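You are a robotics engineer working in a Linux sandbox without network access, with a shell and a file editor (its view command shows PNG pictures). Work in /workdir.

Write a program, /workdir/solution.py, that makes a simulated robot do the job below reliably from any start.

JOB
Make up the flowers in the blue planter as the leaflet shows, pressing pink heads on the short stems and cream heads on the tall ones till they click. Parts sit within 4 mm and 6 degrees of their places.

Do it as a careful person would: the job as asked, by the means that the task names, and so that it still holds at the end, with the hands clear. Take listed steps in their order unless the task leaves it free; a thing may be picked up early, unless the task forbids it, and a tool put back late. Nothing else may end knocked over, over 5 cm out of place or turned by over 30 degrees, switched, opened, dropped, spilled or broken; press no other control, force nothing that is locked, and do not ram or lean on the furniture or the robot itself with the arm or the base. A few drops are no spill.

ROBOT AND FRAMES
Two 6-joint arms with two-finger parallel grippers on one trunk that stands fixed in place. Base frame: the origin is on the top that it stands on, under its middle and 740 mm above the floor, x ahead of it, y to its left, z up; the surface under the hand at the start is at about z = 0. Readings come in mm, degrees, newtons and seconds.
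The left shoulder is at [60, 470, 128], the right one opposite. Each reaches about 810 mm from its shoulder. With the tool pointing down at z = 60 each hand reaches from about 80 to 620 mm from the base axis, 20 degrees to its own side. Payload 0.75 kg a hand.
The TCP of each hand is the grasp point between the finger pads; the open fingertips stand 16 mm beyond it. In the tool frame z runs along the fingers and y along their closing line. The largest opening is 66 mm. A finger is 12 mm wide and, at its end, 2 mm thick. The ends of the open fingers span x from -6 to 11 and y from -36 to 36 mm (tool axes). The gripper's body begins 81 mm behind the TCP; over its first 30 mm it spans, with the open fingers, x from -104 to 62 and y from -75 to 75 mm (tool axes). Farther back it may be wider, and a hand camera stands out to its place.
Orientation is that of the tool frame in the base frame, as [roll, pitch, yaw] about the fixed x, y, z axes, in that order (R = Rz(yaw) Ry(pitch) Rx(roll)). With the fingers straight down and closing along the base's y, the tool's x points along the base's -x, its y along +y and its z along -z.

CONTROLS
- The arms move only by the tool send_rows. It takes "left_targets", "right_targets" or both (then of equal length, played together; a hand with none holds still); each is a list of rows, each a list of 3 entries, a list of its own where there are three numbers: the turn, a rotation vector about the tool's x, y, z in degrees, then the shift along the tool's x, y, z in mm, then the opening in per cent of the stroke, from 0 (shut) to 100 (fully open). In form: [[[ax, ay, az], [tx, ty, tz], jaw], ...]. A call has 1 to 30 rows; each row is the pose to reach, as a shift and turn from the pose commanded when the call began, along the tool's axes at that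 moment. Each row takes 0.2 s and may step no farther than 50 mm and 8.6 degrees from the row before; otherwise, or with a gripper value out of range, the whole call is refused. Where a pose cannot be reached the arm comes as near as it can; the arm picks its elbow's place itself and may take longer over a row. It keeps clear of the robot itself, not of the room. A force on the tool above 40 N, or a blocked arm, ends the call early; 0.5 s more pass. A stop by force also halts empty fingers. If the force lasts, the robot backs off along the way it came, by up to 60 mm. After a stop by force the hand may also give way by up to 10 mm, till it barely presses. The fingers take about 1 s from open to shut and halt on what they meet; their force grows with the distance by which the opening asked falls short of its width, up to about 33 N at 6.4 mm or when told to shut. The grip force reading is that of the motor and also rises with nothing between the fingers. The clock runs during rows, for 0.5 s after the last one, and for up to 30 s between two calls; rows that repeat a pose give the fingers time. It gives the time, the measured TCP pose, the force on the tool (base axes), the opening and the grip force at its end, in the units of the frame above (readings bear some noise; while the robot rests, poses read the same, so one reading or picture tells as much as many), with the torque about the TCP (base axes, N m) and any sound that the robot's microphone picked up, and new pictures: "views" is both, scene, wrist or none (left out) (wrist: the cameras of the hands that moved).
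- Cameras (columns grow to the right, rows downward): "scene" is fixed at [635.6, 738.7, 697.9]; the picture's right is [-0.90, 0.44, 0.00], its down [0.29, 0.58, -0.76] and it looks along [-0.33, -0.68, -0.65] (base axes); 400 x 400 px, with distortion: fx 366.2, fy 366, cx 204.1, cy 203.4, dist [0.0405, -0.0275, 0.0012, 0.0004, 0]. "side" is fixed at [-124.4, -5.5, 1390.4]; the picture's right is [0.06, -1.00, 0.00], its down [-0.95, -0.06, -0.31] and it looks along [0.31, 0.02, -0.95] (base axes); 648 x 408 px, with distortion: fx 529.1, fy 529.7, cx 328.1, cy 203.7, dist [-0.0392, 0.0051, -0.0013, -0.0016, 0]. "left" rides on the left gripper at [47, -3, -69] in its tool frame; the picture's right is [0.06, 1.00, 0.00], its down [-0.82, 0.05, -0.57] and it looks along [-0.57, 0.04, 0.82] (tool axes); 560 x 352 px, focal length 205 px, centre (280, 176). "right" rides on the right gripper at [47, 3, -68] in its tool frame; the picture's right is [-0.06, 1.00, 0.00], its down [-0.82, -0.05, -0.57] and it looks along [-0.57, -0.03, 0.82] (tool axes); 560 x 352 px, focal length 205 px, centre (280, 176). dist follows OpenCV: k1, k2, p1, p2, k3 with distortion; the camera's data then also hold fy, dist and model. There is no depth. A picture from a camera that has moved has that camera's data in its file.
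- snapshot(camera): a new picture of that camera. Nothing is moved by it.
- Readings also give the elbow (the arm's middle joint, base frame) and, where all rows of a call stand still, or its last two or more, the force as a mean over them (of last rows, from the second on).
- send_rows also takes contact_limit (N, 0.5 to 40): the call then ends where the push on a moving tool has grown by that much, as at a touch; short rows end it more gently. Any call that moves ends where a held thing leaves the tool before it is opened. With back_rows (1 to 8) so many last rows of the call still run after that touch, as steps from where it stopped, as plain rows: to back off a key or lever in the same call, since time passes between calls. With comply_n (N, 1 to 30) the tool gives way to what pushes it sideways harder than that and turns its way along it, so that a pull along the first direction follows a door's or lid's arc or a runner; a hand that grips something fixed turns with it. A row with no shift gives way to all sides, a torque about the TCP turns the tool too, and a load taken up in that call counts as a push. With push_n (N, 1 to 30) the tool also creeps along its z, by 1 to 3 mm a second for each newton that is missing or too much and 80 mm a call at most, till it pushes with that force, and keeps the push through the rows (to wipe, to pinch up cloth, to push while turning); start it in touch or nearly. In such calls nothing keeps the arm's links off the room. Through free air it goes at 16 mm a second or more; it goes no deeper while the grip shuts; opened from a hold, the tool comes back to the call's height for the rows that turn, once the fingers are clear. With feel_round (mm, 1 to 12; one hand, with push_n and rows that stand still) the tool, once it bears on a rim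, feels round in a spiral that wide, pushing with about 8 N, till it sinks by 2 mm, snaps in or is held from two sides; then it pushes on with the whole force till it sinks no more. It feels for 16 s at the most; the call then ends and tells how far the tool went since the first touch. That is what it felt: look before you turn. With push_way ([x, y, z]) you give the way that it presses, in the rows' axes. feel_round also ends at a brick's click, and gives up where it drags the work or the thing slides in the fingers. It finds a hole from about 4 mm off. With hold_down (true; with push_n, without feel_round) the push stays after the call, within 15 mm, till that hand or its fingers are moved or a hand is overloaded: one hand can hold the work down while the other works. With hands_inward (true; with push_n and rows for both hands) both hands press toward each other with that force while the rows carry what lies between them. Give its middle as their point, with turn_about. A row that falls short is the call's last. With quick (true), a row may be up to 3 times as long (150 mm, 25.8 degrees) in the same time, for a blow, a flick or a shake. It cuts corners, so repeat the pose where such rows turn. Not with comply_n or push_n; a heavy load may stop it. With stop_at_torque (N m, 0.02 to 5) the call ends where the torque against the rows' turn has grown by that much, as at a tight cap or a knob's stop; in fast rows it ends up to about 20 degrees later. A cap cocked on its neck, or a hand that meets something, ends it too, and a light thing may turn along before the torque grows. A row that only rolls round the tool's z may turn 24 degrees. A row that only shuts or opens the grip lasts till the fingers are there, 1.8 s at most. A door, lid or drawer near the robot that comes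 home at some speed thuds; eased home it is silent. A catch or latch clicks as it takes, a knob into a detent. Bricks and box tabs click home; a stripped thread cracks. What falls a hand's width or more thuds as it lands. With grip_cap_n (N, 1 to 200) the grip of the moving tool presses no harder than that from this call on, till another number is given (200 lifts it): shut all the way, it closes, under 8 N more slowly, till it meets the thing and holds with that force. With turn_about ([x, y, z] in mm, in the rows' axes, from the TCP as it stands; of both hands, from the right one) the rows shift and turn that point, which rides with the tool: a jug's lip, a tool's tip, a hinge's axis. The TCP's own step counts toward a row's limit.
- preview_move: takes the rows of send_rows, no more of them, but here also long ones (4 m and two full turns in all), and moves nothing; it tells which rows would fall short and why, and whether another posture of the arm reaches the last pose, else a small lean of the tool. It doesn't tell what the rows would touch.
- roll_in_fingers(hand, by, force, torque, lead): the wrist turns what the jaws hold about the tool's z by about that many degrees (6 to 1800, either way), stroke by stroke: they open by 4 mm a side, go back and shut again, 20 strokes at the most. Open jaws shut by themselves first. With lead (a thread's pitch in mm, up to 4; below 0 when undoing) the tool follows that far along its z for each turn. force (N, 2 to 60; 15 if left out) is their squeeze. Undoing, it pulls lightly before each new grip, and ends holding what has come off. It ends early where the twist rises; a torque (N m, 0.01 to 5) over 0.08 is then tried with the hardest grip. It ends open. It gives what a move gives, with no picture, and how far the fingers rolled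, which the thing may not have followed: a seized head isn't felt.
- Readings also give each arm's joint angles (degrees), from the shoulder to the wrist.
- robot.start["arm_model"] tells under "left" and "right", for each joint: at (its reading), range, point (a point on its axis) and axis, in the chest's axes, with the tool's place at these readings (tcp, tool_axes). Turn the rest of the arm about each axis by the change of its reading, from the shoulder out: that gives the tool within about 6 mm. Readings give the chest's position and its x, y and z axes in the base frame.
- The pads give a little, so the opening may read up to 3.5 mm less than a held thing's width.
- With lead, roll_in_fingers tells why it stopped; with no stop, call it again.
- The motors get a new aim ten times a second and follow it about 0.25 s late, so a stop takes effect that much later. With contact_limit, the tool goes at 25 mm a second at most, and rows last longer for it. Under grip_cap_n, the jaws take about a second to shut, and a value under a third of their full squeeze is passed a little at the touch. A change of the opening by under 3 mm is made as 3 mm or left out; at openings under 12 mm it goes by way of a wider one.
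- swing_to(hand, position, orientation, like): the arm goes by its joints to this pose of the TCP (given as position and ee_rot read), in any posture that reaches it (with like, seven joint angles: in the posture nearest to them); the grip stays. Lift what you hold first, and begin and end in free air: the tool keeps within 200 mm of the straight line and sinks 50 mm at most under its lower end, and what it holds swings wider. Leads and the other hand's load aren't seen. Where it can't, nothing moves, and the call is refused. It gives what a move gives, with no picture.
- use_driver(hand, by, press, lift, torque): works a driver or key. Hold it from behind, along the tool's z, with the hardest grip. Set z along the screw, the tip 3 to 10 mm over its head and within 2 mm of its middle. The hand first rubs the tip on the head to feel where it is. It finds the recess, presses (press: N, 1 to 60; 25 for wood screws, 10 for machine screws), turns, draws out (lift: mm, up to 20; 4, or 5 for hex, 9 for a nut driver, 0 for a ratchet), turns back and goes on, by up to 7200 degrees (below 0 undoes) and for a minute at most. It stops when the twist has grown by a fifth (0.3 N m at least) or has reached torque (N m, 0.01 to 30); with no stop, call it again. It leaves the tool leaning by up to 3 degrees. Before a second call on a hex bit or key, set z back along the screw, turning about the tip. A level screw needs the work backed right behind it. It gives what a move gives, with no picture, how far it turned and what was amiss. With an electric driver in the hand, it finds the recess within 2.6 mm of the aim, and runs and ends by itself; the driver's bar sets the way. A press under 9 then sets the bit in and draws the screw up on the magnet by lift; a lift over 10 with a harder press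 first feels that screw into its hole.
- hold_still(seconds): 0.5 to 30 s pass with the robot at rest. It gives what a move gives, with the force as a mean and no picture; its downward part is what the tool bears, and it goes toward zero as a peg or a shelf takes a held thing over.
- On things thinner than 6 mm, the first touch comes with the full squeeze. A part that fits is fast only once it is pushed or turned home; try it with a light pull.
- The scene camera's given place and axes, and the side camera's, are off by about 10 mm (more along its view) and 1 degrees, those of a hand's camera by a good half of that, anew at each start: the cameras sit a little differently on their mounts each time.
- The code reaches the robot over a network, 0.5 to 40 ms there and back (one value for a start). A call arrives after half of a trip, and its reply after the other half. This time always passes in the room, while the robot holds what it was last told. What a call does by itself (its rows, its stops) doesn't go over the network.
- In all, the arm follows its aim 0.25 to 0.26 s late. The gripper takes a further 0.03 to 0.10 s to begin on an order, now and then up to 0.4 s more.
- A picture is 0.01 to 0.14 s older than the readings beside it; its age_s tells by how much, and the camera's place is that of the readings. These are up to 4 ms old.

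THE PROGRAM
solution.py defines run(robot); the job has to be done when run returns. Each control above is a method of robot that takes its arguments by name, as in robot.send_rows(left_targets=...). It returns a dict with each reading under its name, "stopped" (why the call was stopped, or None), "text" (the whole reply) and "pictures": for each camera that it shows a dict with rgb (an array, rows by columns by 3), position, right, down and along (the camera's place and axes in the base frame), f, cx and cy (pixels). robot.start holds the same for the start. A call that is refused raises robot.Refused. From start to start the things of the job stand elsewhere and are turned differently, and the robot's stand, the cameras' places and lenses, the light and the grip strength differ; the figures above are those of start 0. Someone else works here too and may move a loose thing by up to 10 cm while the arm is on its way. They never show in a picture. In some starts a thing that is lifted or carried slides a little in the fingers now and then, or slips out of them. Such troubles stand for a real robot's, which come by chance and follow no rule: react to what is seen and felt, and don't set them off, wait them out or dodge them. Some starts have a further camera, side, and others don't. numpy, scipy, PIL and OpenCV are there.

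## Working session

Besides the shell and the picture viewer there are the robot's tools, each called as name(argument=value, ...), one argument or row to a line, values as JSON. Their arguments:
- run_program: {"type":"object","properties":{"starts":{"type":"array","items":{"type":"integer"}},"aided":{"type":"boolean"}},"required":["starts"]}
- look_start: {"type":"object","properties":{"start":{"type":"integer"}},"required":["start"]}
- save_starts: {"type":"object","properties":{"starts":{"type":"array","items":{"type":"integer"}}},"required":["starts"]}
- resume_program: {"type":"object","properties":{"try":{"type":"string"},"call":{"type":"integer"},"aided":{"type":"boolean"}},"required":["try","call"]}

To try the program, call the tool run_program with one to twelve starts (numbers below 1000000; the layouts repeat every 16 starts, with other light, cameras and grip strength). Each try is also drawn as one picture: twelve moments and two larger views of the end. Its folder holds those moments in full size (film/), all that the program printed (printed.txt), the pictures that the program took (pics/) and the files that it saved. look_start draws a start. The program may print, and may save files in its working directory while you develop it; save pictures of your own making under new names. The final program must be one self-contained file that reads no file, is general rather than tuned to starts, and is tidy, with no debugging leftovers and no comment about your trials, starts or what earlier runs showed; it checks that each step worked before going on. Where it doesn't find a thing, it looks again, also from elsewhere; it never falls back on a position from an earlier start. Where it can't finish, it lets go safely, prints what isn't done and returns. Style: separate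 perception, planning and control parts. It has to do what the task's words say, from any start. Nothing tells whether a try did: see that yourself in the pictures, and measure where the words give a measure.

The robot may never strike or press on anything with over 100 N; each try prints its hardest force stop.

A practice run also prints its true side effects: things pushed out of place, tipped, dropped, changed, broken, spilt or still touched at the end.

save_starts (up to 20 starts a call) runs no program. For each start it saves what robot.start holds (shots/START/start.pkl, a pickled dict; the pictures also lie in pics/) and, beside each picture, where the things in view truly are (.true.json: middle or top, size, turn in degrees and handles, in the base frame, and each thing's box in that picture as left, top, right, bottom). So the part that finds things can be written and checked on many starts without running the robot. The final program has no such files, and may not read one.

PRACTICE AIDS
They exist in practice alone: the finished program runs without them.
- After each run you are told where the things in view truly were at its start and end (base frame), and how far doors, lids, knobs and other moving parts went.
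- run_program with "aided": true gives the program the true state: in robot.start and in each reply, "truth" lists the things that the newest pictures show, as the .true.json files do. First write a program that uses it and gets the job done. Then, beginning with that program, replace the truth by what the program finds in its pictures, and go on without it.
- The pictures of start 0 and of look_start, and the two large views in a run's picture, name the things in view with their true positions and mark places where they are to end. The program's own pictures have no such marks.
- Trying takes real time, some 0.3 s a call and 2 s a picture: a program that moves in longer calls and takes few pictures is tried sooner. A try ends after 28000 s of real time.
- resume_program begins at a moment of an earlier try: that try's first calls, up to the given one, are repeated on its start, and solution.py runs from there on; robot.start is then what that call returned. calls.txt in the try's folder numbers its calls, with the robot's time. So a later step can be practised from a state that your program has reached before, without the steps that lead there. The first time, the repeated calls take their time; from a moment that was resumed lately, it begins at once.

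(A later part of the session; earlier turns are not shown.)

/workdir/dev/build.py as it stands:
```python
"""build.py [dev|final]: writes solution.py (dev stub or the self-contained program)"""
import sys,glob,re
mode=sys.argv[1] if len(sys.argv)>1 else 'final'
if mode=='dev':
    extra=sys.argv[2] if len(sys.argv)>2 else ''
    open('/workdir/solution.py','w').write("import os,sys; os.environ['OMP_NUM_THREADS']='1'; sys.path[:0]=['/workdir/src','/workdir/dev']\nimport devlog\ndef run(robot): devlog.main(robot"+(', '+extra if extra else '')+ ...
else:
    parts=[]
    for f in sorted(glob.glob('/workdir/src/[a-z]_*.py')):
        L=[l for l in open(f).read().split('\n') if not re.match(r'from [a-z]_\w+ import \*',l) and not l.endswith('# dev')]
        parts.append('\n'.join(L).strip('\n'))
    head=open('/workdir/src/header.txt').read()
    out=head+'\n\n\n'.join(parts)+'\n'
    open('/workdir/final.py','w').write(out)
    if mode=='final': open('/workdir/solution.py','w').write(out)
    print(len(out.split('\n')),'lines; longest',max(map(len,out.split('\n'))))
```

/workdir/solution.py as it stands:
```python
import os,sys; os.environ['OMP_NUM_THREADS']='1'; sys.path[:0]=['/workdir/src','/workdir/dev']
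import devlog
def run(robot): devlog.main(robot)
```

```bash
cd /workdir && cp -r src bak/src_0645 && python dev/build.py final && cat final.py | sed -n 1,620p
```

```text
2756 lines; longest 120
"""Makes up the flowers in the blue planter as the leaflet shows.

The hand cameras first sweep the table; their pictures calibrate both arms and show where the parts
and the obstacles are. Each part is then picked up by one hand and led into its place while the other
hand's camera watches. The file goes from geometry and the parts' shapes through perception and
planning to control, and ends with the job's steps.
"""
import contextlib
import functools
import itertools

import cv2
import numpy as np
from scipy import ndimage
from scipy.optimize import least_squares
from scipy.sparse import coo_matrix
from scipy.sparse.csgraph import connected_components, dijkstra
from scipy.spatial import cKDTree
from scipy.spatial.distance import cdist
from scipy.spatial.transform import Rotation

# ======================================================================================
# Geometry and kinematics (mm, radians; a pose is a 4 x 4 matrix)
# ======================================================================================

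DEG = np.pi / 180
EX, EY, UP = np.eye(3)
SIDE = {'left': 1.0, 'right': -1.0}
OTHER = {'left': 'right', 'right': 'left'}
JOINT_LOW = np.array([-170, -100, 27, -171, -102, -171]) * DEG
JOINT_HIGH = np.array([170, 67, 170, 171, 123, 171]) * DEG
ELBOW_OFFSET, LINK, WRIST_TO_TCP = 60.0, 300.0, 200.0
FULL_OPENING, PAD_MIDDLE = 66.0, 3.0
GRIP_POINT = np.array([PAD_MIDDLE, 0, 4])


def norm(v):
    return np.linalg.norm(v, axis=-1)


def unit(v):
    v = np.asarray(v, float)
    return v / np.maximum(norm(v), 1e-12)[..., None]


def axis_turn(axis, angle):
    """Rotation matrices about a base axis (0, 1 or 2), for one angle or an array of them."""
    angle = np.asarray(angle, float)
    out = np.zeros(angle.shape + (3, 3))
    i, j = (axis + 1) % 3, (axis + 2) % 3
    out[..., axis, axis] = 1
    out[..., i, i] = out[..., j, j] = np.cos(angle)
    out[..., j, i] = np.sin(angle)
    out[..., i, j] = -out[..., j, i]
    return out


def turn(rotvec):
    return Rotation.from_rotvec(rotvec).as_matrix()


def turn_vector(matrix):
    return Rotation.from_matrix(matrix).as_rotvec()


def turn_between(a, b):
    """The shortest rotation that takes direction a to direction b."""
    a, b = unit(a), unit(b)
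    axis = np.cross(a, b)
    angle = np.arctan2(norm(axis), a @ b)
    return turn(angle * unit(axis if norm(axis) > 1e-9 else np.cross(a, np.eye(3)[np.abs(a).argmin()])))


def pose(position=(0, 0, 0), rotation=np.eye(3)):
    position, rotation = np.asarray(position, float), np.asarray(rotation, float)
    out = np.zeros(np.broadcast_shapes(position.shape[:-1], rotation.shape[:-2]) + (4, 4))
    out[..., :3, :3], out[..., :3, 3], out[..., 3, 3] = rotation, position, 1
    return out


def inverse(t):
    back = np.swapaxes(t[..., :3, :3], -1, -2)
    return pose(-(back @ t[..., :3, 3:])[..., 0], back)


def carry(t, points):
    """Points given in the frame t, as seen from the frame that t is given in."""
    points = np.asarray(points, float)
    if points.ndim == 1:
        return t[..., :3, :3] @ points + t[..., :3, 3]
    return points @ np.swapaxes(t[..., :3, :3], -1, -2) + t[..., None, :3, 3]


def shifted(t, by):
    out = t.copy()
    out[..., :3, 3] += by
    return out


def pose_gap(a, b):
    return norm(a[:3, 3] - b[:3, 3]), norm(turn_vector(a[:3, :3].T @ b[:3, :3]))


def pose_line(a, b, step, turn_step=6 * DEG):
    """Poses along the straight way from a (left out) to b."""
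    far, angle = pose_gap(a, b)
    count = max(1, int(np.ceil(max(far / step, angle / turn_step))))
    share = np.arange(1, count + 1)[:, None] / count
    spin = turn_vector(a[:3, :3].T @ b[:3, :3])
    return pose(a[:3, 3] + share * (b[:3, 3] - a[:3, 3]), a[:3, :3] @ turn(share * spin))


def heading(angle):
    angle = np.asarray(angle, float)
    return np.stack([np.cos(angle), np.sin(angle), 0 * angle], -1)


def bearing(v):
    return np.arctan2(v[..., 1], v[..., 0])


def wrap(angle, period=2 * np.pi):
    return (angle + period / 2) % period - period / 2


def tool_axes(azimuth, tilt, roll=0.0):
    """Fingers leaning by tilt from straight down toward azimuth; at roll 0 the camera is under them."""
    return axis_turn(2, azimuth) @ axis_turn(1, np.pi - np.asarray(tilt)) @ axis_turn(2, roll)


def upright_frame(position, axis):
    """A frame with its z along the axis and its y level."""
    axis = np.asarray(axis, float)
    return pose(position, axis_turn(2, bearing(axis)) @ axis_turn(1, np.arctan2(norm(axis[:2]), axis[2])))


def lattice(low, high, step):
    return np.stack(np.meshgrid(*[np.arange(a, b + 1e-6, step) for a, b in zip(low, high)], indexing='ij'), -1)


def sphere_directions(count):
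    z = 1 - (np.arange(count) + 0.5) * 2 / count
    return heading(np.arange(count) * 2.39996) * np.sqrt(1 - z ** 2)[:, None] + z[:, None] * UP


class Solid:
    """A box, given by its middle frame and half sizes, swollen by a radius."""

    def __init__(self, frame, half, radius=0.0):
        self.frame, self.half, self.radius = frame, np.array(half, float), radius
        reach = np.abs(frame[:3, :3]) @ self.half + radius
        self.low, self.high = frame[:3, 3] - reach, frame[:3, 3] + reach

    def distance(self, points):
        out = np.abs((points - self.frame[:3, 3]) @ self.frame[:3, :3]) - self.half
        return norm(np.maximum(out, 0)) + np.minimum(out.max(-1), 0) - self.radius


class Balls:
    """A solid made of balls."""

    def __init__(self, centres, radii):
        self.centres, self.radii = centres, radii
        self.low, self.high = (centres - radii[:, None]).min(0), (centres + radii[:, None]).max(0)

    def distance(self, points):
        return (cdist(points, self.centres) - self.radii).min(1)


def clearance(solids, points, horizon):
    """Each point's distance from the nearest solid, but no more than the horizon."""
    flat = points.reshape(-1, 3)
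    gaps, columns = np.full(len(flat), float(horizon)), np.ascontiguousarray(flat.T)
    for solid in solids:
        near = np.flatnonzero((columns[2] < solid.high[2] + horizon) & (columns[1] < solid.high[1] + horizon)
                              & (columns[1] > solid.low[1] - horizon))
        near = near[(columns[0, near] > solid.low[0] - horizon) & (columns[0, near] < solid.high[0] + horizon)]
        if len(near):
            gaps[near] = np.minimum(gaps[near], solid.distance(flat[near]))
    return gaps.reshape(points.shape[:-1])


def in_sight(eye, points, screens, margin=0.5):
    """Whether the lines from the points to the eye pass all the screens by a margin."""
    toward = eye - points
    along = np.minimum(3 + margin + 170 * np.linspace(0, 1.3, 50) ** 1.5, norm(toward)[..., None] - 15)
    lines = points[..., None, :] + along[..., None] * unit(toward)[..., None, :]
    return clearance(screens, lines, margin).min(-1) >= margin


def shoulder(hand):
    return np.array([60.0, 470.0 * SIDE[hand], 128.0])


def arm_frames(hand, q):
    """The frames of the upper arm (at the shoulder), the forearm (at the elbow), the wrist and the tool."""
    q = np.asarray(q, float)
    upper = axis_turn(2, q[..., 0]) @ axis_turn(1, q[..., 1])
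    fore = upper @ axis_turn(1, q[..., 2])
    rolled = fore @ axis_turn(2, q[..., 3])
    tool = rolled @ axis_turn(1, q[..., 4]) @ axis_turn(2, q[..., 5])
    elbow = shoulder(hand) + upper @ np.array([ELBOW_OFFSET, 0, LINK])
    wrist = elbow + LINK * fore[..., 2]
    return (pose(shoulder(hand), upper), pose(elbow, fore), pose(wrist, rolled),
            pose(wrist + WRIST_TO_TCP * tool[..., 2], tool))


def forward(hand, q):
    return arm_frames(hand, q)[3]


def joints_for(hand, t, flip=False):
    """Joint angles for tool poses, with the wrist bent either way; the arm is stretched toward what is too far."""
    to_wrist = t[..., :3, 3] - WRIST_TO_TCP * t[..., :3, 2] - shoulder(hand)
    far, upper, skew = norm(to_wrist), np.hypot(ELBOW_OFFSET, LINK), np.arctan2(ELBOW_OFFSET, LINK)
    bend = np.arccos(np.clip((far ** 2 - upper ** 2 - LINK ** 2) / (2 * upper * LINK), -1, 1))
    lean = (np.arctan2(norm(to_wrist[..., :2]), to_wrist[..., 2])
            - np.arctan2(LINK * np.sin(bend), upper + LINK * np.cos(bend)))
    azimuth = bearing(to_wrist)
    rest = np.swapaxes(axis_turn(2, azimuth) @ axis_turn(1, lean + bend), -1, -2) @ t[..., :3, :3]
    sign = np.where(flip, -1.0, 1.0)
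    return np.stack([azimuth, lean - skew, bend + skew,
                     np.arctan2(sign * rest[..., 1, 2], sign * rest[..., 0, 2]),
                     sign * np.arccos(np.clip(rest[..., 2, 2], -1, 1)),
                     np.arctan2(sign * rest[..., 2, 1], -sign * rest[..., 2, 0])], -1)


def read_pose(reply, hand):
    return pose(reply[hand + '_position'], Rotation.from_euler('xyz', reply[hand + '_ee_rot'], True).as_matrix())


def read_joints(reply, hand):
    """The joint angles; they are worked out from the pose where possible, as that is read more finely."""
    mirror = -SIDE[hand]
    coarse = np.array(reply[hand + '_joint angles'])[[0, 1, 3, 4, 5, 6]] * DEG * [mirror, 1, 1, mirror, 1, mirror]
    fine = joints_for(hand, read_pose(reply, hand), coarse[4] < 0)
    return fine if np.abs(fine - coarse).max() < 2 * DEG else coarse


# Cross-sections of a finger: z, lowest x, highest x, and its two faces' distances from the pad.
FINGER = np.array([[13.5, -3, 9, 0, 3], [9, -4, 9, 0, 4], [4, -5, 10, 0, 5.5], [-2, -7, 11, 0, 8],
                   [-9, -10, 12, 0, 11], [-17, -13, 14, 1, 15], [-27, -17, 17, 1, 20],
                   [-39, -21, 22, 2, 25], [-53, -27, 28, 3, 30], [-67, -24, 24, 3, 32]])
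# Balls (x, y, z, radius) that cover the gripper's body, the forearm and the upper arm.
PALM = np.array([[x, y, -90, 19] for x in (-6, 7) for y in range(-60, 61, 20)]
                + [[-24, 0, -98, 21], [32, 0, -90, 14], [50, 0, -84, 15], [-92, 3, -120, 34], [-55, 0, -122, 25],
                   [-22, 0, -122, 24], [0, 0, -130, 24], [0, 0, -162, 31], [0, 0, -200, 44]], float)
FOREARM = np.array([[0, 0, z, 40] for z in range(0, 280, 38)], float)
UPPER_ARM = np.array([[0, 0, z, 42] for z in range(60, 301, 40)] + [[45, 0, 300, 48]], float)


def finger_balls(opening):
    balls = []
    for z, low, high, inner, outer in FINGER:
        radius = (outer - inner) / 2
        for x in np.linspace(low + radius, high - radius, 3 if z > -20 else 2 + (z < -45)):
            balls += [[x, side * (opening / 2 + inner + radius), z, radius * 1.12] for side in (-1, 1)]
    return np.array(balls)


FINGER_BALLS = len(finger_balls(0))
HAND_BALLS = FINGER_BALLS + len(PALM)
ARM_BALLS = HAND_BALLS + len(FOREARM) + len(UPPER_ARM)
NO_LOAD = np.zeros((0, 4))


class ArmModel:
    """An arm as it truly is: it differs from its readings by joint zeros, its camera's seat and its footing."""

    SPREAD = np.r_[np.array([1.2, 0.4, 0.5, 3.2, 1.8, 3.0]) * DEG,
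                   [5.0] * 3, [0.7 * DEG] * 3, [2.0] * 3, [0.3 * DEG] * 2]

    def __init__(self, hand, start):
        picture = start['pictures'][hand]
        camera = pose(picture['position'], np.array([picture['right'], picture['down'], picture['along']]).T)
        self.hand, self.given_mount = hand, inverse(read_pose(start, hand)) @ camera
        self.table_colour = np.ones(3)
        self.set_errors(0 * self.SPREAD)

    def set_errors(self, errors):
        self.zeros, lean = errors[:6], turn(np.r_[errors[15:], 0])
        self.footing = pose(errors[12:15] + shoulder(self.hand) - lean @ shoulder(self.hand), lean)
        self.mount = pose(self.given_mount[:3, 3] + errors[6:9], turn(errors[9:12]) @ self.given_mount[:3, :3])

    def tool(self, q):
        return self.footing @ forward(self.hand, q + self.zeros)

    def joints(self, t, flip):
        """The readings at which the tool has these poses; NaN where out of reach."""
        q = wrap(joints_for(self.hand, inverse(self.footing) @ t, flip) - self.zeros)
        return np.where(np.all((q > JOINT_LOW) & (q < JOINT_HIGH), -1)[..., None], q, np.nan)

    def balls(self, q, opening, load=NO_LOAD):
        """Centres and radii of balls that cover the arm: fingers first, the load (tool frame) last."""
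        upper, fore, _, tool = arm_frames(self.hand, q + self.zeros)
        groups = ((tool, finger_balls(opening)), (tool, PALM), (fore, FOREARM), (upper, UPPER_ARM), (tool, load))
        return (np.concatenate([carry(self.footing @ frame, balls[:, :3]) for frame, balls in groups], -2),
                np.concatenate([balls[:, 3] for _, balls in groups]))

    def solids(self, q, opening, load=NO_LOAD):
        centres, radii = self.balls(q, opening, load)
        cuts = [FINGER_BALLS, HAND_BALLS, HAND_BALLS + len(FOREARM), ARM_BALLS]
        return [Balls(*group) for group in zip(np.split(centres, cuts), np.split(radii, cuts)) if len(group[1])]


# ======================================================================================
# The parts. Each one's frame has its origin at the foot and its z toward the top.
# ======================================================================================

PLANTER_SIZE = np.array([272.0, 74.0, 44.0])
BLOCK_SIZE = np.array([256.0, 58.0, 50.0])
PLANTER_FLOOR, PLANTER_RIM = 8.0, 42.0
FRONT_HOLES = np.array([[x, -16.0, 0] for x in range(-105, 106, 35)])
BACK_HOLES = np.array([[x, 16.0, 0] for x in range(-105, 106, 70)])
HOLES = np.vstack([FRONT_HOLES, BACK_HOLES])
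LENGTH = {'planter': 44.0, 'block': 50.0, 'sprig': 122.0, 'short stem': 134.0, 'tall stem': 181.0,
          'pink head': 40.0, 'cream head': 40.0}
STEM_RADIUS, STALK_RADIUS, PEG_LENGTH, BARE_STALK = 3.3, 3.0, 10.0, 66.0
BOWL_HEIGHT, BOWL_RADIUS = 26.0, 21.0
RACK_SIZE = np.array([244.0, 166.0, 31.0])
RACK_HOLES = {'short stem': np.array([[x, 0.0, 0] for x in (-66, 0, 66)]),
              'tall stem': np.array([[x, 58.0, 0] for x in (-99, -33, 33, 99)])}


class Piece:
    """A convex piece of a part, whose colour names what sets its outline off.

    A mark is seen only from above (1) or only from below (-1). The true outline may be off by the roughness.
    """

    def __init__(self, corners, colour, mark=0, roughness=0.0):
        self.corners, self.colour, self.mark, self.roughness = np.array(corners, float), colour, mark, roughness


def lathe(profile, colour, mark=0, at=(0, 0, 0), roughness=0.0):
    """A round piece, from (height, radius) pairs."""
    ring = heading(np.arange(20) * np.pi / 10)
    return Piece(np.vstack([at + z * UP + radius * ring for z, radius in profile]), colour, mark, roughness)


def slab(size, profile, rounding, colour):
    """A box with round upright edges, from (height, inset) pairs."""
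    arcs = [(np.sign(heading(start + 45 * DEG)), heading(start + np.linspace(0, 90, 4) * DEG))
            for start in np.arange(4) * 90 * DEG]
    return Piece(np.vstack([corner * (size / 2 - rounding) + (rounding - inset) * arc + z * UP
                            for z, inset in profile for corner, arc in arcs]), colour)


def stem_shape(length):
    return [lathe([(0, 2.8), (1.5, STEM_RADIUS), (length - PEG_LENGTH, STEM_RADIUS)], 'green'),
            lathe([(length - PEG_LENGTH, 2.2), (length - 1, 2.2), (length, 1.5)], 'green')]


def head_shape(colour):
    bowl = [(12, 12), (16, 17.2), (21, 20.4), (BOWL_HEIGHT, BOWL_RADIUS), (33, 18.5), (38, 12)]
    return [lathe([(0, 7), (11, 7)], 'green'), lathe([(0, 2.5)], 'dark', -1),
            lathe([(12.5, 11)], 'green', -1, roughness=3), lathe([(37, 3.8)], 'yellow', 1, roughness=2),
            lathe(bowl, colour, roughness=2.5)]


SHAPES = {
    'planter': [slab(PLANTER_SIZE, [(0, 2), (2, 0), (39.5, 0), (41.5, 2)], 8, 'blue')],
    'block': [slab(BLOCK_SIZE, [(0, 0), (49, 0), (50, 1)], 1.5, 'oak')]
    + [lathe([(BLOCK_SIZE[2], 3.3)], 'dark', 1, hole) for hole in HOLES],
    'sprig': [lathe([(0, 2.6), (1, STALK_RADIUS), (BARE_STALK + 10, STALK_RADIUS)], 'green'),
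              lathe([(BARE_STALK, 4), (88, 21), (108, 21), (122, 8)], None)],
    'short stem': stem_shape(LENGTH['short stem']),
    'tall stem': stem_shape(LENGTH['tall stem']),
    'pink head': head_shape('pink'),
    'cream head': head_shape('cream'),
}
# Off the table, a cream bowl may be seen against anything.
RAISED_SHAPES = {**SHAPES, 'cream head': head_shape('pale')}

# Swollen boxes (middle, half sizes, radius) that fill each part.
BULK = {
    'planter': [((0, 0, 4), (133, 34, 1), 3)] + [((0, y, 22), (133, 1, 19), 3) for y in (-33, 33)]
    + [((x, 0, 22), (1, 34, 19), 3) for x in (-132, 132)],
    'block': [((0, 0, 25), (124, 25, 21), 4)],
    'sprig': [((0, 0, 40), (0, 0, 36.5), 3.5)]
    + [((0, 0, z), (0, 0, 0), radius) for z, radius in ((72, 10), (84, 14), (100, 23))],
    **{kind: [((0, 0, LENGTH[kind] / 2), (0, 0, LENGTH[kind] / 2 - 3.5), 3.5)] for kind in RACK_HOLES},
    **{kind: [((0, 0, 7), (0, 0, 0), 7), ((0, 0, 23), (0, 0, 0), 20)] for kind in ('pink head', 'cream head')},
}


def family(kind):
    return kind.split()[-1]


class Thing:
    """A part, where it is believed to be, whether it has been fitted, and if so, whether it went home."""

    def __init__(self, kind, frame):
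        self.kind, self.frame, self.fitted, self.home = kind, frame, False, True

    @property
    def axis(self):
        return self.frame[:3, 2]

    def at(self, height):
        """The point on its axis so far from its foot."""
        return self.frame[:3, 3] + height * self.axis

    @property
    def middle(self):
        return self.at(LENGTH[self.kind] / 2)

    @property
    def corners(self):
        return carry(self.frame, np.vstack([piece.corners for piece in SHAPES[self.kind]]))

    def settled(self):
        """Puts right what can't be: a head at rest that leans a little, a part that reaches into the table."""
        if 'head' in self.kind and abs(self.axis[2]) > 0.96:
            axis = UP * np.sign(self.axis[2])
            self.frame = upright_frame(self.at(BOWL_HEIGHT) - BOWL_HEIGHT * axis, axis)
        self.frame = shifted(self.frame, max(0, -self.corners[:, 2].min()) * UP)
        return self

    def same_as(self, other):
        """Whether both take up the same space."""
        return family(self.kind) == family(other.kind) and norm(self.middle - other.middle) < 25

    def solids(self):
        return [Solid(self.frame @ pose(middle), half, radius) for middle, half, radius in BULK[self.kind]]

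    def balls(self):
        """Balls (x, y, z, radius) that fill it."""
        balls = []
        for middle, half, radius in BULK[self.kind]:
            spans = [np.linspace(-h, h, 1 + int(np.ceil(h / 8))) for h in half]
            balls += [[*carry(self.frame, np.add(middle, spot)), radius] for spot in itertools.product(*spans)]
        return np.array(balls)


# ======================================================================================
# Perception: cameras and their calibration
# ======================================================================================


class View:
    """A picture of a hand camera with the readings that go with it."""

    def __init__(self, models, hand, reply):
        picture = reply['pictures'][hand]
        self.models, self.model, self.hand = models, models[hand], hand
        self.openings = {name: reply[name + '_width'] for name in SIDE}
        self.joints = {name: read_joints(reply, name) for name in SIDE}
        self.rgb = np.ascontiguousarray(picture['rgb'])
        self.focal = float(picture['f'])
        self.centre = np.array([picture['cx'], picture['cy']], float) - 0.5
        self.height, self.width = self.rgb.shape[:2]
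        self.cache = {}
        self.update()

    def update(self):
        self.tool = self.model.tool(self.joints[self.hand])
        self.camera = self.tool @ self.model.mount

    @property
    def eye(self):
        return self.camera[:3, 3]

    def project(self, points):
        """Pixels and depths of points in the base frame."""
        local = (np.asarray(points, float) - self.eye) @ self.camera[:3, :3]
        depth = local[..., 2]
        return self.centre + self.focal * local[..., :2] / np.maximum(depth, 1e-3)[..., None], depth

    def local_rays(self, pixels):
        flat = (np.asarray(pixels, float) - self.centre) / self.focal
        return np.concatenate([flat, np.ones_like(flat[..., :1])], -1)

    def rays(self, pixels):
        return unit(self.local_rays(pixels) @ self.camera[:3, :3].T)

    def on_level(self, pixels, z):
        """Where the pixels' rays meet the level z; far away if they point upward."""
        rays = self.rays(pixels)
        return self.eye + rays * ((z - self.eye[2]) / np.minimum(rays[..., 2], -1e-3))[..., None]


def meet(eyes, rays):
    """The point nearest to several rays."""
    across = np.eye(3) - rays[..., :, None] * rays[..., None, :]
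    return np.linalg.solve(across.sum(-3) + 1e-9 * np.eye(3), (across @ eyes[..., None]).sum(-3))[..., 0]


def features(view):
    if 'features' not in view.cache:
        grey = cv2.cvtColor(view.rgb, cv2.COLOR_RGB2GRAY)
        sift = cv2.SIFT_create(nfeatures=900, contrastThreshold=0.012, enable_precise_upscale=True)
        points, words = sift.detectAndCompute(grey, None)
        if words is None:
            points, words = [], np.zeros((0, 128), np.float32)
        pixels = np.array([p.pt for p in points]).reshape(-1, 2)
        view.cache['features'] = pixels, np.sqrt(words / np.maximum(words.sum(1, keepdims=True), 1))
    return view.cache['features']


def match(a, b):
    """Index pairs of features that are each other's clear best match."""
    (pixels_a, words_a), (pixels_b, words_b) = features(a), features(b)
    if min(len(words_a), len(words_b)) < 3:
        return np.zeros((0, 2), int)
    alike = words_a @ words_b.T
    best = alike.argmax(1)
    apart = 1 - np.partition(alike, -2, axis=1)[:, -2:]
    good = (apart[:, 1] < 0.62 * apart[:, 0]) & (alike.argmax(0)[best] == np.arange(len(best)))
    on_fingers = (a.hand == b.hand) & (norm(pixels_a - pixels_b[best]) < 6)
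    return np.c_[np.arange(len(best)), best][good & ~on_fingers]


class Calibration:
    """Fits both arms' errors so that features seen in several pictures agree on where they are."""

    def __init__(self, models, views):
        self.models, self.views = models, views
        self.spread = np.tile(ArmModel.SPREAD, len(models))
        counts = [len(features(v)[0]) for v in views]
        first = np.r_[0, np.cumsum(counts)]
        self.owner = np.repeat(np.arange(len(views)), counts)
        self.local = np.vstack([v.local_rays(features(v)[0]) for v in views])
        self.pairs = np.vstack([match(views[i], views[j]) + first[[i, j]]
                                for i, j in itertools.combinations(range(len(views)), 2)])
        self.points, self.miss = np.zeros((0, 3)), np.inf

    def cameras(self, x):
        for model, errors in zip(self.models, np.split(x * self.spread, len(self.models))):
            model.set_errors(errors)
        for view in self.views:
            view.update()
        return np.array([v.camera for v in self.views])

    def nudged_cameras(self, x):
        nudged = [self.cameras(x + step) for step in 1e-3 * np.eye(len(x))]
        return nudged, self.cameras(x)

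    def pair_misses(self, cameras):
        """How many pixels each matched pair lies off its epipolar plane."""
        rays = unit(np.einsum('nij,nj->ni', cameras[self.owner, :3, :3], self.local))
        a, b = self.pairs.T
        base = unit(cameras[self.owner[a], :3, 3] - cameras[self.owner[b], :3, 3])
        plane_a, plane_b = np.cross(base, rays[a]), np.cross(base, rays[b])
        return self.views[0].focal * (plane_a * rays[b]).sum(1) / np.hypot(norm(plane_a), norm(plane_b) + 0.02)

    def fit_pairs(self):
        x = np.zeros(len(self.spread))
        for scale in (10, 8, 5, 3, 2, 1.2, 0.8, 0.6):
            nudged, cameras = self.nudged_cameras(x)
            miss = self.pair_misses(cameras)
            slope = np.stack([(self.pair_misses(c) - miss) / 1e-3 for c in nudged], 1)
            weight = 1 / (1 + (miss / scale) ** 2) ** 2 / (2 * scale) ** 2
            x -= np.linalg.solve(slope.T @ (slope * weight[:, None]) + np.eye(len(x)), slope.T @ (weight * miss) + x)
        return x, np.abs(self.pair_misses(self.cameras(x))) < 1.0

    def tracks(self, good, cameras):
        """Chains the good pairs into tracks; gives their features, each one's track, and the points."""
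        links = self.pairs[good]
        label = np.arange(len(self.owner))
        for _ in range(8):
            low = label[links].min(1)
            np.minimum.at(label, links[:, 0], low)
            np.minimum.at(label, links[:, 1], low)
        seen, track, points = [], [], []
        for name in np.flatnonzero(np.bincount(label) >= 3):
            members = np.flatnonzero(label == name)
            at = cameras[self.owner[members]]
            rays = unit(np.einsum('nij,nj->ni', at[:, :3, :3], self.local[members]))
            point = meet(at[:, :3, 3], rays)
            toward = point - at[:, :3, 3]
            near = (norm(unit(toward) - rays) < 0.012) & (norm(toward) > 60) & (norm(toward) < 1200)
            if near.sum() >= 3 and (rays[near] @ rays[near].T).min() < np.cos(10 * DEG):
                seen += list(members[near])
                track += [len(points)] * near.sum()
                points.append(point)
        return np.array(seen, int), np.array(track, int), np.array(points)

    def fit(self):
        """Runs the fit; true if enough features agree."""
        x, good = self.fit_pairs()
        seen, track, points = self.tracks(good, self.cameras(x))
        if len(points) < 60:
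            return False

        def misses(cameras, places):
            at = cameras[self.owner[seen]]
            local = np.einsum('nji,nj->ni', at[:, :3, :3], places[track] - at[:, :3, 3])
            return self.views[0].focal * (local[:, :2] / local[:, 2:] - self.local[seen, :2])

        for _ in range(5):
            nudged, cameras = self.nudged_cameras(x)
            miss = misses(cameras, points)
            weight = (1 / np.sqrt(1 + (norm(miss) / 0.5) ** 2) / 0.8)[:, None, None]
            by_x = weight * np.stack([(misses(c, points) - miss) / 1e-3 for c in nudged], -1)
            by_point = weight * np.stack([(misses(cameras, points + 0.01 * e) - miss) / 0.01 for e in np.eye(3)], -1)
            pulled = weight * miss[..., None]
            own = np.zeros((len(points), 3, 4 + len(x)))
            np.add.at(own, track, np.swapaxes(by_point, 1, 2) @ np.concatenate([by_point, pulled, by_x], -1))
            solved = np.linalg.solve(own[..., :3] + 1e-6 * np.eye(3), own[..., 3:])
            flat = by_x.reshape(-1, len(x))
            taken = np.einsum('nki,nkj->ij', own[..., 4:], solved)
            step = -np.linalg.solve(flat.T @ flat - taken[:, 1:] + np.eye(len(x)),
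                                    flat.T @ pulled.ravel() - taken[:, 0] + x)
            x += step
            points -= solved[..., 0] + solved[..., 1:] @ step
        miss = norm(misses(self.cameras(x), points))
        self.points = points[np.bincount(track, miss) / np.bincount(track) < 0.7]
        self.miss = float(np.median(miss))
        return self.miss < 1.0


# ======================================================================================
# Perception: colours, and fitting a part's outline to pictures
# ======================================================================================


def ramp(value, low, high):
    return np.clip((value - low) / (high - low), 0, 1)
```

```bash
cd /workdir && python dev/build.py dev && cat solution.py && cat dev/sm.sh && cat dev/devlog.py
```

```text
import os,sys; os.environ['OMP_NUM_THREADS']='1'; sys.path[:0]=['/workdir/src','/workdir/dev']
import devlog
def run(robot): devlog.main(robot)
#!/bin/bash
# summary of runs: sm.sh 028
for d in /workdir/runs/$1_start*; do echo "== $(basename $d) $(tail -1 $d/calls.txt 2>/dev/null)"; grep -E "SETBACK|CRASH|Error|missed|feeling|TRUTH|END|handover$|handover |relay|! .*(stopped|reach)" $d/out.txt | grep -v "^[0-9]* handover [0-9]\|PICK" | cut -c1-${2:-170}; done
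"""development logging: out.txt, overlay pictures, checkpoints"""
import pickle,time,os,sys
import numpy as np
S=dict(f=None,calls=0,clock=0,n=0,stop=None,show=True,robot=None)
class Stop(BaseException): pass
def fmt(a):
    if isinstance(a,np.ndarray): return np.array2string(a,precision=1 if np.abs(a).max(initial=0)>1.01 else 2,suppress_small=True,max_line_width=200,separator=' ')
    if isinstance(a,(float,np.floating)): return f'{a:.2f}'.rstrip('0').rstrip('.')
    if isinstance(a,(list,tuple)): return '['+' '.join(map(fmt,a))+']'
    return str(a)
def log(*a,job=None):
    if S['f'] is None: return
    print(S['calls'],*map(fmt,a),*([f"t={S['clock']:.0f} cpu={time.process_time():.0f} mb={__import__('resource').getrusage(0).ru_maxrss//1024}"] if job else []),file=S['f'],flush=True)
    if job:
        r=job.rig.link.robot; job.rig.link.robot=None; rep=job.rig.link.reply; job.rig.link.reply={k:v for k,v in rep.items() if k!='pictures'}
        pickle.dump(job,open(f"job{S['calls']}.pkl",'wb')); job.rig.link.robot=r; job.rig.link.reply=rep
        if S['stop'] and S['stop'](a): raise Stop()
def show(tag,*items):
    if S['f'] is None or not S['show']: return
    import cv2
    from d_fit import outline,find_edges,carry
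    from mont import mont
    ims=[]
    for v,frame,fit in items:
        o=list(outline(v,frame,fit.shape,fit.above,fit.screens))
        c=np.vstack([px for _,_,px,_ in o]) if o else np.array([[0,0],[559,351]])
        m=(c.min(0)+c.max(0))/2; r=max(np.ptp(c,axis=0).max()/2+12,35)
        lo=np.clip(m-r,0,[550,342]).astype(int); hi=np.clip(m+r,lo+8,[560,352]).astype(int); zoom=330/max(hi-lo)
        im=cv2.resize(np.clip(v.rgb[lo[1]:hi[1],lo[0]:hi[0]]*(170/v.model.table_colour),0,255).astype(np.uint8),None,fx=zoom,fy=zoom,interpolation=cv2.INTER_CUBIC)
        for piece,P,px,n in o:
            mm,w=find_edges(v,piece.colour,px,n,1.5)
            for p,ww in zip(px,w): cv2.circle(im,tuple(((p-lo+.5)*zoom).astype(int)),1,(255,255,0) if ww>.5 else (255,0,0),-1)
        im=cv2.copyMakeBorder(im,0,max(0,330-im.shape[0]),0,max(0,330-im.shape[1]),0)[:330,:330].copy()
        cv2.putText(im,f"{S['calls']} {tag} {v.hand[0]} {fit.agreement:.2f}",(3,14),0,.5,(0,255,255)); ims.append(im)
    S['n']+=1
    cv2.imwrite(f"s_{S['calls']:04d}_{S['n']:03d}_{tag}.jpg",np.hstack(ims)[...,::-1])
SKIP=('stops so far','stopped in','left_','right_','chest','text','truth','pictures','clock','arm_model')
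class Rec:
    def __init__(s,robot,calls=0):
        s.r=robot; s.start=robot.start; s.Refused=robot.Refused; S['f']=open('out.txt','w'); S['calls']=calls; s.g=open('log.pkl','wb'); s.keep('start',{},robot.start)
    def keep(s,name,k,r):
        import cv2
        d=dict(r); d['pictures']={h:dict(p,rgb=cv2.imencode('.png',p['rgb'])[1]) for h,p in (r.get('pictures') or {}).items() if h in('left','right')}
        pickle.dump((S['calls'],name,k,d),s.g); s.g.flush()
    def __getattr__(s,name):
        def f(**k):
            r=getattr(s.r,name)(**k); S['calls']+=1; S['clock']=r.get('clock',S['clock']); s.keep(name,k,r)
            ex={k:v for k,v in r.items() if not k.startswith(SKIP) and 'allow' not in k and v}
            if ex: log('   !',name,ex)
            return r
        return f
def final(job):
    from a_geom import inverse,carry,pose,axis_turn,DEG,norm
    from b_parts import HOLES
    r=job.rig.link.robot.snapshot(camera='scene'); T=r.get('truth')
    if not T: return
    T=T['things'] if isinstance(T,dict) else T
    pl=[a for a in T if 'planter' in a['name']]
    if not pl: return
    F=inverse(pose(pl[0]['centre'],axis_turn(2,pl[0]['yaw']*DEG))); H=np.vstack([HOLES,-HOLES]); bad=[]
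    for a in T:
        n=a['name']; p=carry(F,np.array(a['centre'],float))
        if 'planter' in n: continue
        z={'block':11,'sprig':47,'short':53,'tall':76.5,'pink':130,'cream':177}[next(k for k in('block','sprig','short','tall','pink','cream',' ') if k in n)] if any(k in n for k in('block','sprig','short','tall','pink','cream')) else None
        if z is None: continue
        e=norm(p[:2]) if 'block' in n else norm(H[:,:2]-p[:2]).min()
        bad.append(f"{n.split()[0] if 'flower' in n else n.split()[-1]}:{e:.0f},{p[2]-z:.0f},{a['tilt']:.0f}"+'!!'*bool(e>3.5 or abs(p[2]-z)>2 or a['tilt']>5))
    log('TRUTH',' '.join(bad))
def main(robot,resume=None,stop=None,patch=None):
    import k_job,traceback
    S['stop']=stop
    if resume:
        job=pickle.load(open(f'/workdir/runs/{resume[0]}/job{resume[1]}.pkl','rb')); job.rig.link.robot=Rec(robot,resume[1]); job.rig.link.reply={**job.rig.link.reply,**robot.start}
    else: job=k_job.Job(Rec(robot))
    if patch: patch(job)
    try: job.run(); log('END',job=job); final(job)
    except Stop: pass
    except Exception: log('CRASH',traceback.format_exc()); raise
```

run_program(
  starts=[17,28,24,25,26,27],
  aided=true,
)

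```text
start 17: the program ran to its end; ended at 1580 s after 1039 calls; force stops 0; side effects: none; picture: runs/032_start17/film.png
truly, at the start (base frame, mm): blue stoneware planter middle [227.0, 124.0, 22.0], turned -101.0 degrees; drilled oak block middle [474.0, 70.0, 25.0], turned -112.0 degrees; leaf sprig middle [394.0, -316.0, 39.0], turned 54.0 degrees; leaf sprig middle [116.0, -206.0, 26.0], turned -99.0 degrees; leaf sprig middle [324.0, -160.0, 26.0], turned 100.0 degrees; leaf sprig middle [733.0, -204.0, 16.0], turned -90.0 degrees; short flower stem middle [458.0, -134.0, 73.0], turned -89.0 degrees; short flower stem middle [459.0, -200.0, 73.0], turned -89.0 degrees; short flower stem middle [460.0, -265.0, 73.0], turned -89.0 degrees; tall flower stem middle [515.0, -102.0, 97.0], turned -89.0 degrees; tall flower stem middle [516.0, -168.0, 97.0], turned -89.0 degrees; tall flower stem middle [517.0, -234.0, 97.0], turned -89.0 degrees; tall flower stem middle [519.0, -299.0, 97.0], turned -89.0 degrees; pink flower head middle [336.0, 120.0, 20.0], turned -105.0 degrees; pink flower head middle [237.0, 563.0, 20.0], turned 61.0 degrees; pink flower head middle [319.0, 411.0, 30.0], turned 21.0 degrees
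truly, at the end (base frame, mm): blue stoneware planter middle [229.0, 113.0, 22.0], turned -101.0 degrees; drilled oak block middle [228.0, 114.0, 33.0], turned -101.0 degrees; leaf sprig middle [205.0, 82.0, 69.0], turned 100.0 degrees; leaf sprig middle [219.0, 151.0, 69.0], turned -128.0 degrees; leaf sprig middle [232.0, 220.0, 69.0], turned 124.0 degrees; leaf sprig middle [191.0, 14.0, 69.0], turned -50.0 degrees; short flower stem middle [199.0, 48.0, 75.0], turned -56.0 degrees; short flower stem middle [211.0, 118.0, 75.0], turned -56.0 degrees; short flower stem middle [226.0, 185.0, 75.0], turned -55.0 degrees; tall flower stem middle [223.0, 8.0, 99.0], turned -54.0 degrees; tall flower stem middle [236.0, 78.0, 99.0], turned -53.0 degrees; tall flower stem middle [250.0, 147.0, 99.0], turned -3.0 degrees; tall flower stem middle [263.0, 215.0, 99.0], turned 21.0 degrees; pink flower head middle [199.0, 48.0, 154.0], turned -57.0 degrees; pink flower head middle [226.0, 185.0, 153.0], turned 4.0 degrees; pink flower head middle [210.0, 120.0, 153.0], turned -36.0 degrees
sprig: the sprig has slipped in the fingers
The arrangement is made up.

start 28: the program ran to its end; ended at 1952 s after 1213 calls; force stops 0; side effects: none; picture: runs/032_start28/film.png
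truly, at the start (base frame, mm): blue stoneware planter middle [185.0, -30.0, 22.0], turned -90.0 degrees; drilled oak block middle [335.0, -30.0, 25.0], turned -90.0 degrees; leaf sprig middle [418.0, 125.0, 30.0], turned -91.0 degrees; leaf sprig middle [512.0, -324.0, 26.0], turned -16.0 degrees; leaf sprig middle [223.0, -25.0, 48.0], turned 53.0 degrees; leaf sprig middle [-2.0, -194.0, 26.0], turned 101.0 degrees; short flower stem middle [308.0, -243.0, 73.0], turned -95.0 degrees; short flower stem middle [303.0, -309.0, 73.0], turned -95.0 degrees; short flower stem middle [297.0, -375.0, 73.0], turned -95.0 degrees; tall flower stem middle [368.0, -218.0, 97.0], turned -95.0 degrees; tall flower stem middle [363.0, -284.0, 97.0], turned -95.0 degrees; tall flower stem middle [357.0, -349.0, 97.0], turned -95.0 degrees; tall flower stem middle [351.0, -414.0, 97.0], turned -95.0 degrees; pink flower head middle [92.0, 24.0, 20.0], turned 161.0 degrees; pink flower head middle [418.0, -40.0, 20.0], turned 0.0 degrees; pink flower head middle [69.0, 192.0, 20.0], turned 18.0 degrees
truly, at the end (base frame, mm): blue stoneware planter middle [185.0, -32.0, 22.0], turned -90.0 degrees; drilled oak block middle [185.0, -33.0, 33.0], turned -90.0 degrees; leaf sprig middle [169.0, -138.0, 69.0], turned 165.0 degrees; leaf sprig middle [169.0, -68.0, 69.0], turned 105.0 degrees; leaf sprig middle [168.0, 72.0, 69.0], turned 145.0 degrees; leaf sprig middle [169.0, 2.0, 69.0], turned 122.0 degrees; short flower stem middle [170.0, -102.0, 75.0], turned -45.0 degrees; short flower stem middle [169.0, -33.0, 75.0], turned -44.0 degrees; short flower stem middle [169.0, 37.0, 75.0], turned -11.0 degrees; tall flower stem middle [202.0, -139.0, 99.0], turned -59.0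 degrees; tall flower stem middle [200.0, -66.0, 99.0], turned -9.0 degrees; tall flower stem middle [201.0, 3.0, 99.0], turned -9.0 degrees; tall flower stem middle [201.0, 74.0, 99.0], turned -15.0 degrees; pink flower head middle [171.0, -100.0, 153.0], turned -141.0 degrees; pink flower head middle [169.0, -33.0, 153.0], turned 42.0 degrees; pink flower head middle [169.0, 37.0, 153.0], turned 45.0 degrees
pink head: the pink head missed its stem
pink head: the pink head missed its stem
tall stem: the tall stem has slipped in the fingers
tall stem: the tall stem has slipped in the fingers
tall stem: the tall stem has slipped in the fingers
tall stem: the tall stem has slipped in the fingers
cream head: the cream head lies otherwise than it seemed
cream head: the cream head is not where it was
The arrangement is made up.

start 24: the program ran to its end; ended at 1653 s after 1111 calls; force stops 1, the hardest at 41 N; side effects: none; picture: runs/032_start24/film.png
truly, at the start (base frame, mm): blue stoneware planter middle [125.0, 56.0, 22.0], turned 84.0 degrees; drilled oak block middle [385.0, 20.0, 25.0], turned -90.0 degrees; leaf sprig middle [508.0, -329.0, 26.0], turned -179.0 degrees; leaf sprig middle [273.0, 3.0, 26.0], turned -143.0 degrees; leaf sprig middle [101.0, -265.0, 26.0], turned -24.0 degrees; leaf sprig middle [472.0, -139.0, 26.0], turned 175.0 degrees; short flower stem middle [355.0, -204.0, 73.0], turned -90.0 degrees; short flower stem middle [355.0, -270.0, 73.0], turned -90.0 degrees; short flower stem middle [355.0, -336.0, 73.0], turned -90.0 degrees; tall flower stem middle [413.0, -173.0, 97.0], turned -90.0 degrees; tall flower stem middle [413.0, -239.0, 97.0], turned -90.0 degrees; tall flower stem middle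 [413.0, -305.0, 97.0], turned -90.0 degrees; tall flower stem middle [413.0, -371.0, 97.0], turned -90.0 degrees; pink flower head middle [283.0, 109.0, 20.0], turned -7.0 degrees; pink flower head middle [217.0, 373.0, 20.0], turned 19.0 degrees; pink flower head middle [345.0, 277.0, 30.0], turned -33.0 degrees
truly, at the end (base frame, mm): blue stoneware planter middle [125.0, 56.0, 22.0], turned 84.0 degrees; drilled oak block middle [124.0, 55.0, 33.0], turned -96.0 degrees; leaf sprig middle [105.0, 22.0, 69.0], turned -106.0 degrees; leaf sprig middle [120.0, 162.0, 69.0], turned 41.0 degrees; leaf sprig middle [113.0, 92.0, 69.0], turned 167.0 degrees; leaf sprig middle [97.0, -47.0, 69.0], turned 174.0 degrees; short flower stem middle [101.0, -13.0, 75.0], turned -12.0 degrees; short flower stem middle [109.0, 57.0, 75.0], turned -6.0 degrees; short flower stem middle [117.0, 126.0, 75.0], turned -51.0 degrees; tall flower stem middle [130.0, -52.0, 99.0], turned -21.0 degrees; tall flower stem middle [137.0, 18.0, 99.0], turned -51.0 degrees; tall flower stem middle [145.0, 88.0, 99.0], turned -25.0 degrees; tall flower stem middle [151.0, 159.0, 99.0], turned 4.0 degrees; pink flower head middle [109.0, 57.0, 153.0], turned -28.0 degrees; pink flower head middle [117.0, 126.0, 154.0], turned 88.0 degrees; pink flower head middle [101.0, -13.0, 153.0], turned -128.0 degrees
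pink head: the pink head missed its stem
tall stem: the tall stem did not go into its hole
The arrangement is made up.

start 25: the program ran to its end; ended at 1722 s after 1069 calls; force stops 1, the hardest at 43 N; side effects: none; picture: runs/032_start25/film.png
truly, at the start (base frame, mm): blue stoneware planter middle [334.0, 116.0, 22.0], turned -91.0 degrees; drilled oak block middle [435.0, 120.0, 25.0], turned -90.0 degrees; leaf sprig middle [142.0, -148.0, 26.0], turned 35.0 degrees; leaf sprig middle [600.0, -238.0, 26.0], turned -21.0 degrees; leaf sprig middle [514.0, -14.0, 25.0], turned -143.0 degrees; leaf sprig middle [221.0, -257.0, 26.0], turned 104.0 degrees; short flower stem middle [405.0, -104.0, 73.0], turned -90.0 degrees; short flower stem middle [405.0, -170.0, 73.0], turned -90.0 degrees; short flower stem middle [405.0, -236.0, 73.0], turned -90.0 degrees; tall flower stem middle [463.0, -74.0, 97.0], turned -90.0 degrees; tall flower stem middle [463.0, -140.0, 97.0], turned -90.0 degrees; tall flower stem middle [463.0, -206.0, 97.0], turned -90.0 degrees; tall flower stem middle [463.0, -271.0, 97.0], turned -90.0 degrees; pink flower head middle [244.0, 194.0, 20.0], turned 75.0 degrees; pink flower head middle [393.0, 388.0, 30.0], turned 76.0 degrees; pink flower head middle [422.0, 486.0, 30.0], turned -3.0 degrees
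truly, at the end (base frame, mm): blue stoneware planter middle [336.0, 105.0, 22.0], turned -91.0 degrees; drilled oak block middle [335.0, 106.0, 33.0], turned -91.0 degrees; leaf sprig middle [320.0, 141.0, 69.0], turned -125.0 degrees; leaf sprig middle [317.0, 1.0, 69.0], turned 69.0 degrees; leaf sprig middle [322.0, 212.0, 69.0], turned 74.0 degrees; leaf sprig middle [318.0, 71.0, 69.0], turned 147.0 degrees; short flower stem middle [321.0, 176.0, 75.0], turned -86.0 degrees; short flower stem middle [318.0, 36.0, 75.0], turned -53.0 degrees; short flower stem middle [320.0, 107.0, 75.0], turned -127.0 degrees; tall flower stem middle [354.0, 211.0, 99.0], turned -106.0 degrees; tall flower stem middle [348.0, 2.0, 99.0], turned -71.0 degrees; tall flower stem middle [349.0, 72.0, 99.0], turned -18.0 degrees; tall flower stem middle [352.0, 140.0, 99.0], turned -74.0 degrees; pink flower head middle [321.0, 176.0, 153.0], turned 73.0 degrees; pink flower head middle [321.0, 108.0, 153.0], turned -1.0 degrees; pink flower head middle [318.0, 36.0, 153.0], turned -64.0 degrees
short stem: the short stem has slipped in the fingers
cream head: the cream head missed its stem
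The arrangement is made up.

start 26: the program ran to its end; ended at 1647 s after 1076 calls; force stops 0; side effects: none; picture: runs/032_start26/film.png
truly, at the start (base frame, mm): blue stoneware planter middle [143.0, 5.0, 22.0], turned 79.0 degrees; drilled oak block middle [382.0, 10.0, 25.0], turned 139.0 degrees; leaf sprig middle [514.0, -350.0, 26.0], turned -7.0 degrees; leaf sprig middle [478.0, -239.0, 25.0], turned 178.0 degrees; leaf sprig middle [173.0, -264.0, 26.0], turned 153.0 degrees; leaf sprig middle [288.0, -379.0, 55.0], turned -18.0 degrees; short flower stem middle [355.0, -204.0, 73.0], turned -90.0 degrees; short flower stem middle [355.0, -270.0, 73.0], turned -90.0 degrees; short flower stem middle [355.0, -336.0, 73.0], turned -90.0 degrees; tall flower stem middle [413.0, -174.0, 97.0], turned -90.0 degrees; tall flower stem middle [413.0, -240.0, 97.0], turned -90.0 degrees; tall flower stem middle [413.0, -306.0, 97.0], turned -90.0 degrees; tall flower stem middle [413.0, -371.0, 97.0], turned -90.0 degrees; pink flower head middle [94.0, 194.0, 20.0], turned -26.0 degrees; pink flower head middle [86.0, 294.0, 20.0], turned 144.0 degrees; pink flower head middle [516.0, 395.0, 20.0], turned 65.0 degrees
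truly, at the end (base frame, mm): blue stoneware planter middle [144.0, 4.0, 22.0], turned 79.0 degrees; drilled oak block middle [143.0, 4.0, 33.0], turned 79.0 degrees; leaf sprig middle [165.0, 35.0, 69.0], turned -125.0 degrees; leaf sprig middle [178.0, 104.0, 69.0], turned -87.0 degrees; leaf sprig middle [138.0, -102.0, 69.0], turned 97.0 degrees; leaf sprig middle [152.0, -34.0, 69.0], turned 93.0 degrees; short flower stem middle [172.0, 69.0, 75.0], turned -30.0 degrees; short flower stem middle [159.0, 1.0, 75.0], turned -39.0 degrees; short flower stem middle [145.0, -68.0, 75.0], turned 10.0 degrees; tall flower stem middle [147.0, 112.0, 99.0], turned -56.0 degrees; tall flower stem middle [134.0, 41.0, 99.0], turned -55.0 degrees; tall flower stem middle [121.0, -26.0, 99.0], turned -26.0 degrees; tall flower stem middle [108.0, -95.0, 99.0], turned -27.0 degrees; pink flower head middle [159.0, 1.0, 153.0], turned 21.0 degrees; pink flower head middle [145.0, -68.0, 154.0], turned 10.0 degrees; pink flower head middle [172.0, 70.0, 153.0], turned -5.0 degrees
cream head: the cream head missed its stem
The arrangement is made up.

start 27: the program ran to its end; ended at 1820 s after 1118 calls; force stops 0; side effects: none; picture: runs/032_start27/film.png
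truly, at the start (base frame, mm): blue stoneware planter middle [165.0, 59.0, 22.0], turned 84.0 degrees; drilled oak block middle [423.0, -33.0, 25.0], turned -89.0 degrees; leaf sprig middle [288.0, -106.0, 26.0], turned 155.0 degrees; leaf sprig middle [530.0, 2.0, 26.0], turned 154.0 degrees; leaf sprig middle [165.0, -336.0, 26.0], turned 11.0 degrees; leaf sprig middle [525.0, -311.0, 26.0], turned -172.0 degrees; short flower stem middle [405.0, -254.0, 73.0], turned -90.0 degrees; short flower stem middle [405.0, -320.0, 73.0], turned -90.0 degrees; short flower stem middle [405.0, -386.0, 73.0], turned -90.0 degrees; tall flower stem middle [463.0, -223.0, 97.0], turned -90.0 degrees; tall flower stem middle [463.0, -289.0, 97.0], turned -90.0 degrees; tall flower stem middle [463.0, -355.0, 97.0], turned -90.0 degrees; tall flower stem middle [463.0, -421.0, 97.0], turned -90.0 degrees; pink flower head middle [531.0, 231.0, 20.0], turned -113.0 degrees; pink flower head middle [534.0, 134.0, 20.0], turned 67.0 degrees; pink flower head middle [234.0, 394.0, 20.0], turned -92.0 degrees
truly, at the end (base frame, mm): blue stoneware planter middle [165.0, 59.0, 22.0], turned 84.0 degrees; drilled oak block middle [166.0, 60.0, 33.0], turned 84.0 degrees; leaf sprig middle [178.0, 24.0, 69.0], turned 37.0 degrees; leaf sprig middle [185.0, 94.0, 69.0], turned 69.0 degrees; leaf sprig middle [171.0, -45.0, 69.0], turned -95.0 degrees; leaf sprig middle [192.0, 164.0, 69.0], turned -81.0 degrees; short flower stem middle [189.0, 128.0, 75.0], turned -20.0 degrees; short flower stem middle [182.0, 58.0, 75.0], turned -51.0 degrees; short flower stem middle [175.0, -10.0, 75.0], turned -51.0 degrees; tall flower stem middle [159.0, 168.0, 99.0], turned -37.0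 degrees; tall flower stem middle [154.0, 98.0, 99.0], turned -19.0 degrees; tall flower stem middle [147.0, 28.0, 99.0], turned -21.0 degrees; tall flower stem middle [138.0, -41.0, 99.0], turned -20.0 degrees; pink flower head middle [175.0, -8.0, 153.0], turned 152.0 degrees; pink flower head middle [182.0, 59.0, 154.0], turned 17.0 degrees; pink flower head middle [189.0, 128.0, 153.0], turned -93.0 degrees
pink head: the pink head is not where it was
pink head: the pink head missed its stem
pink head: the pink head missed its stem
The arrangement is made up.
```

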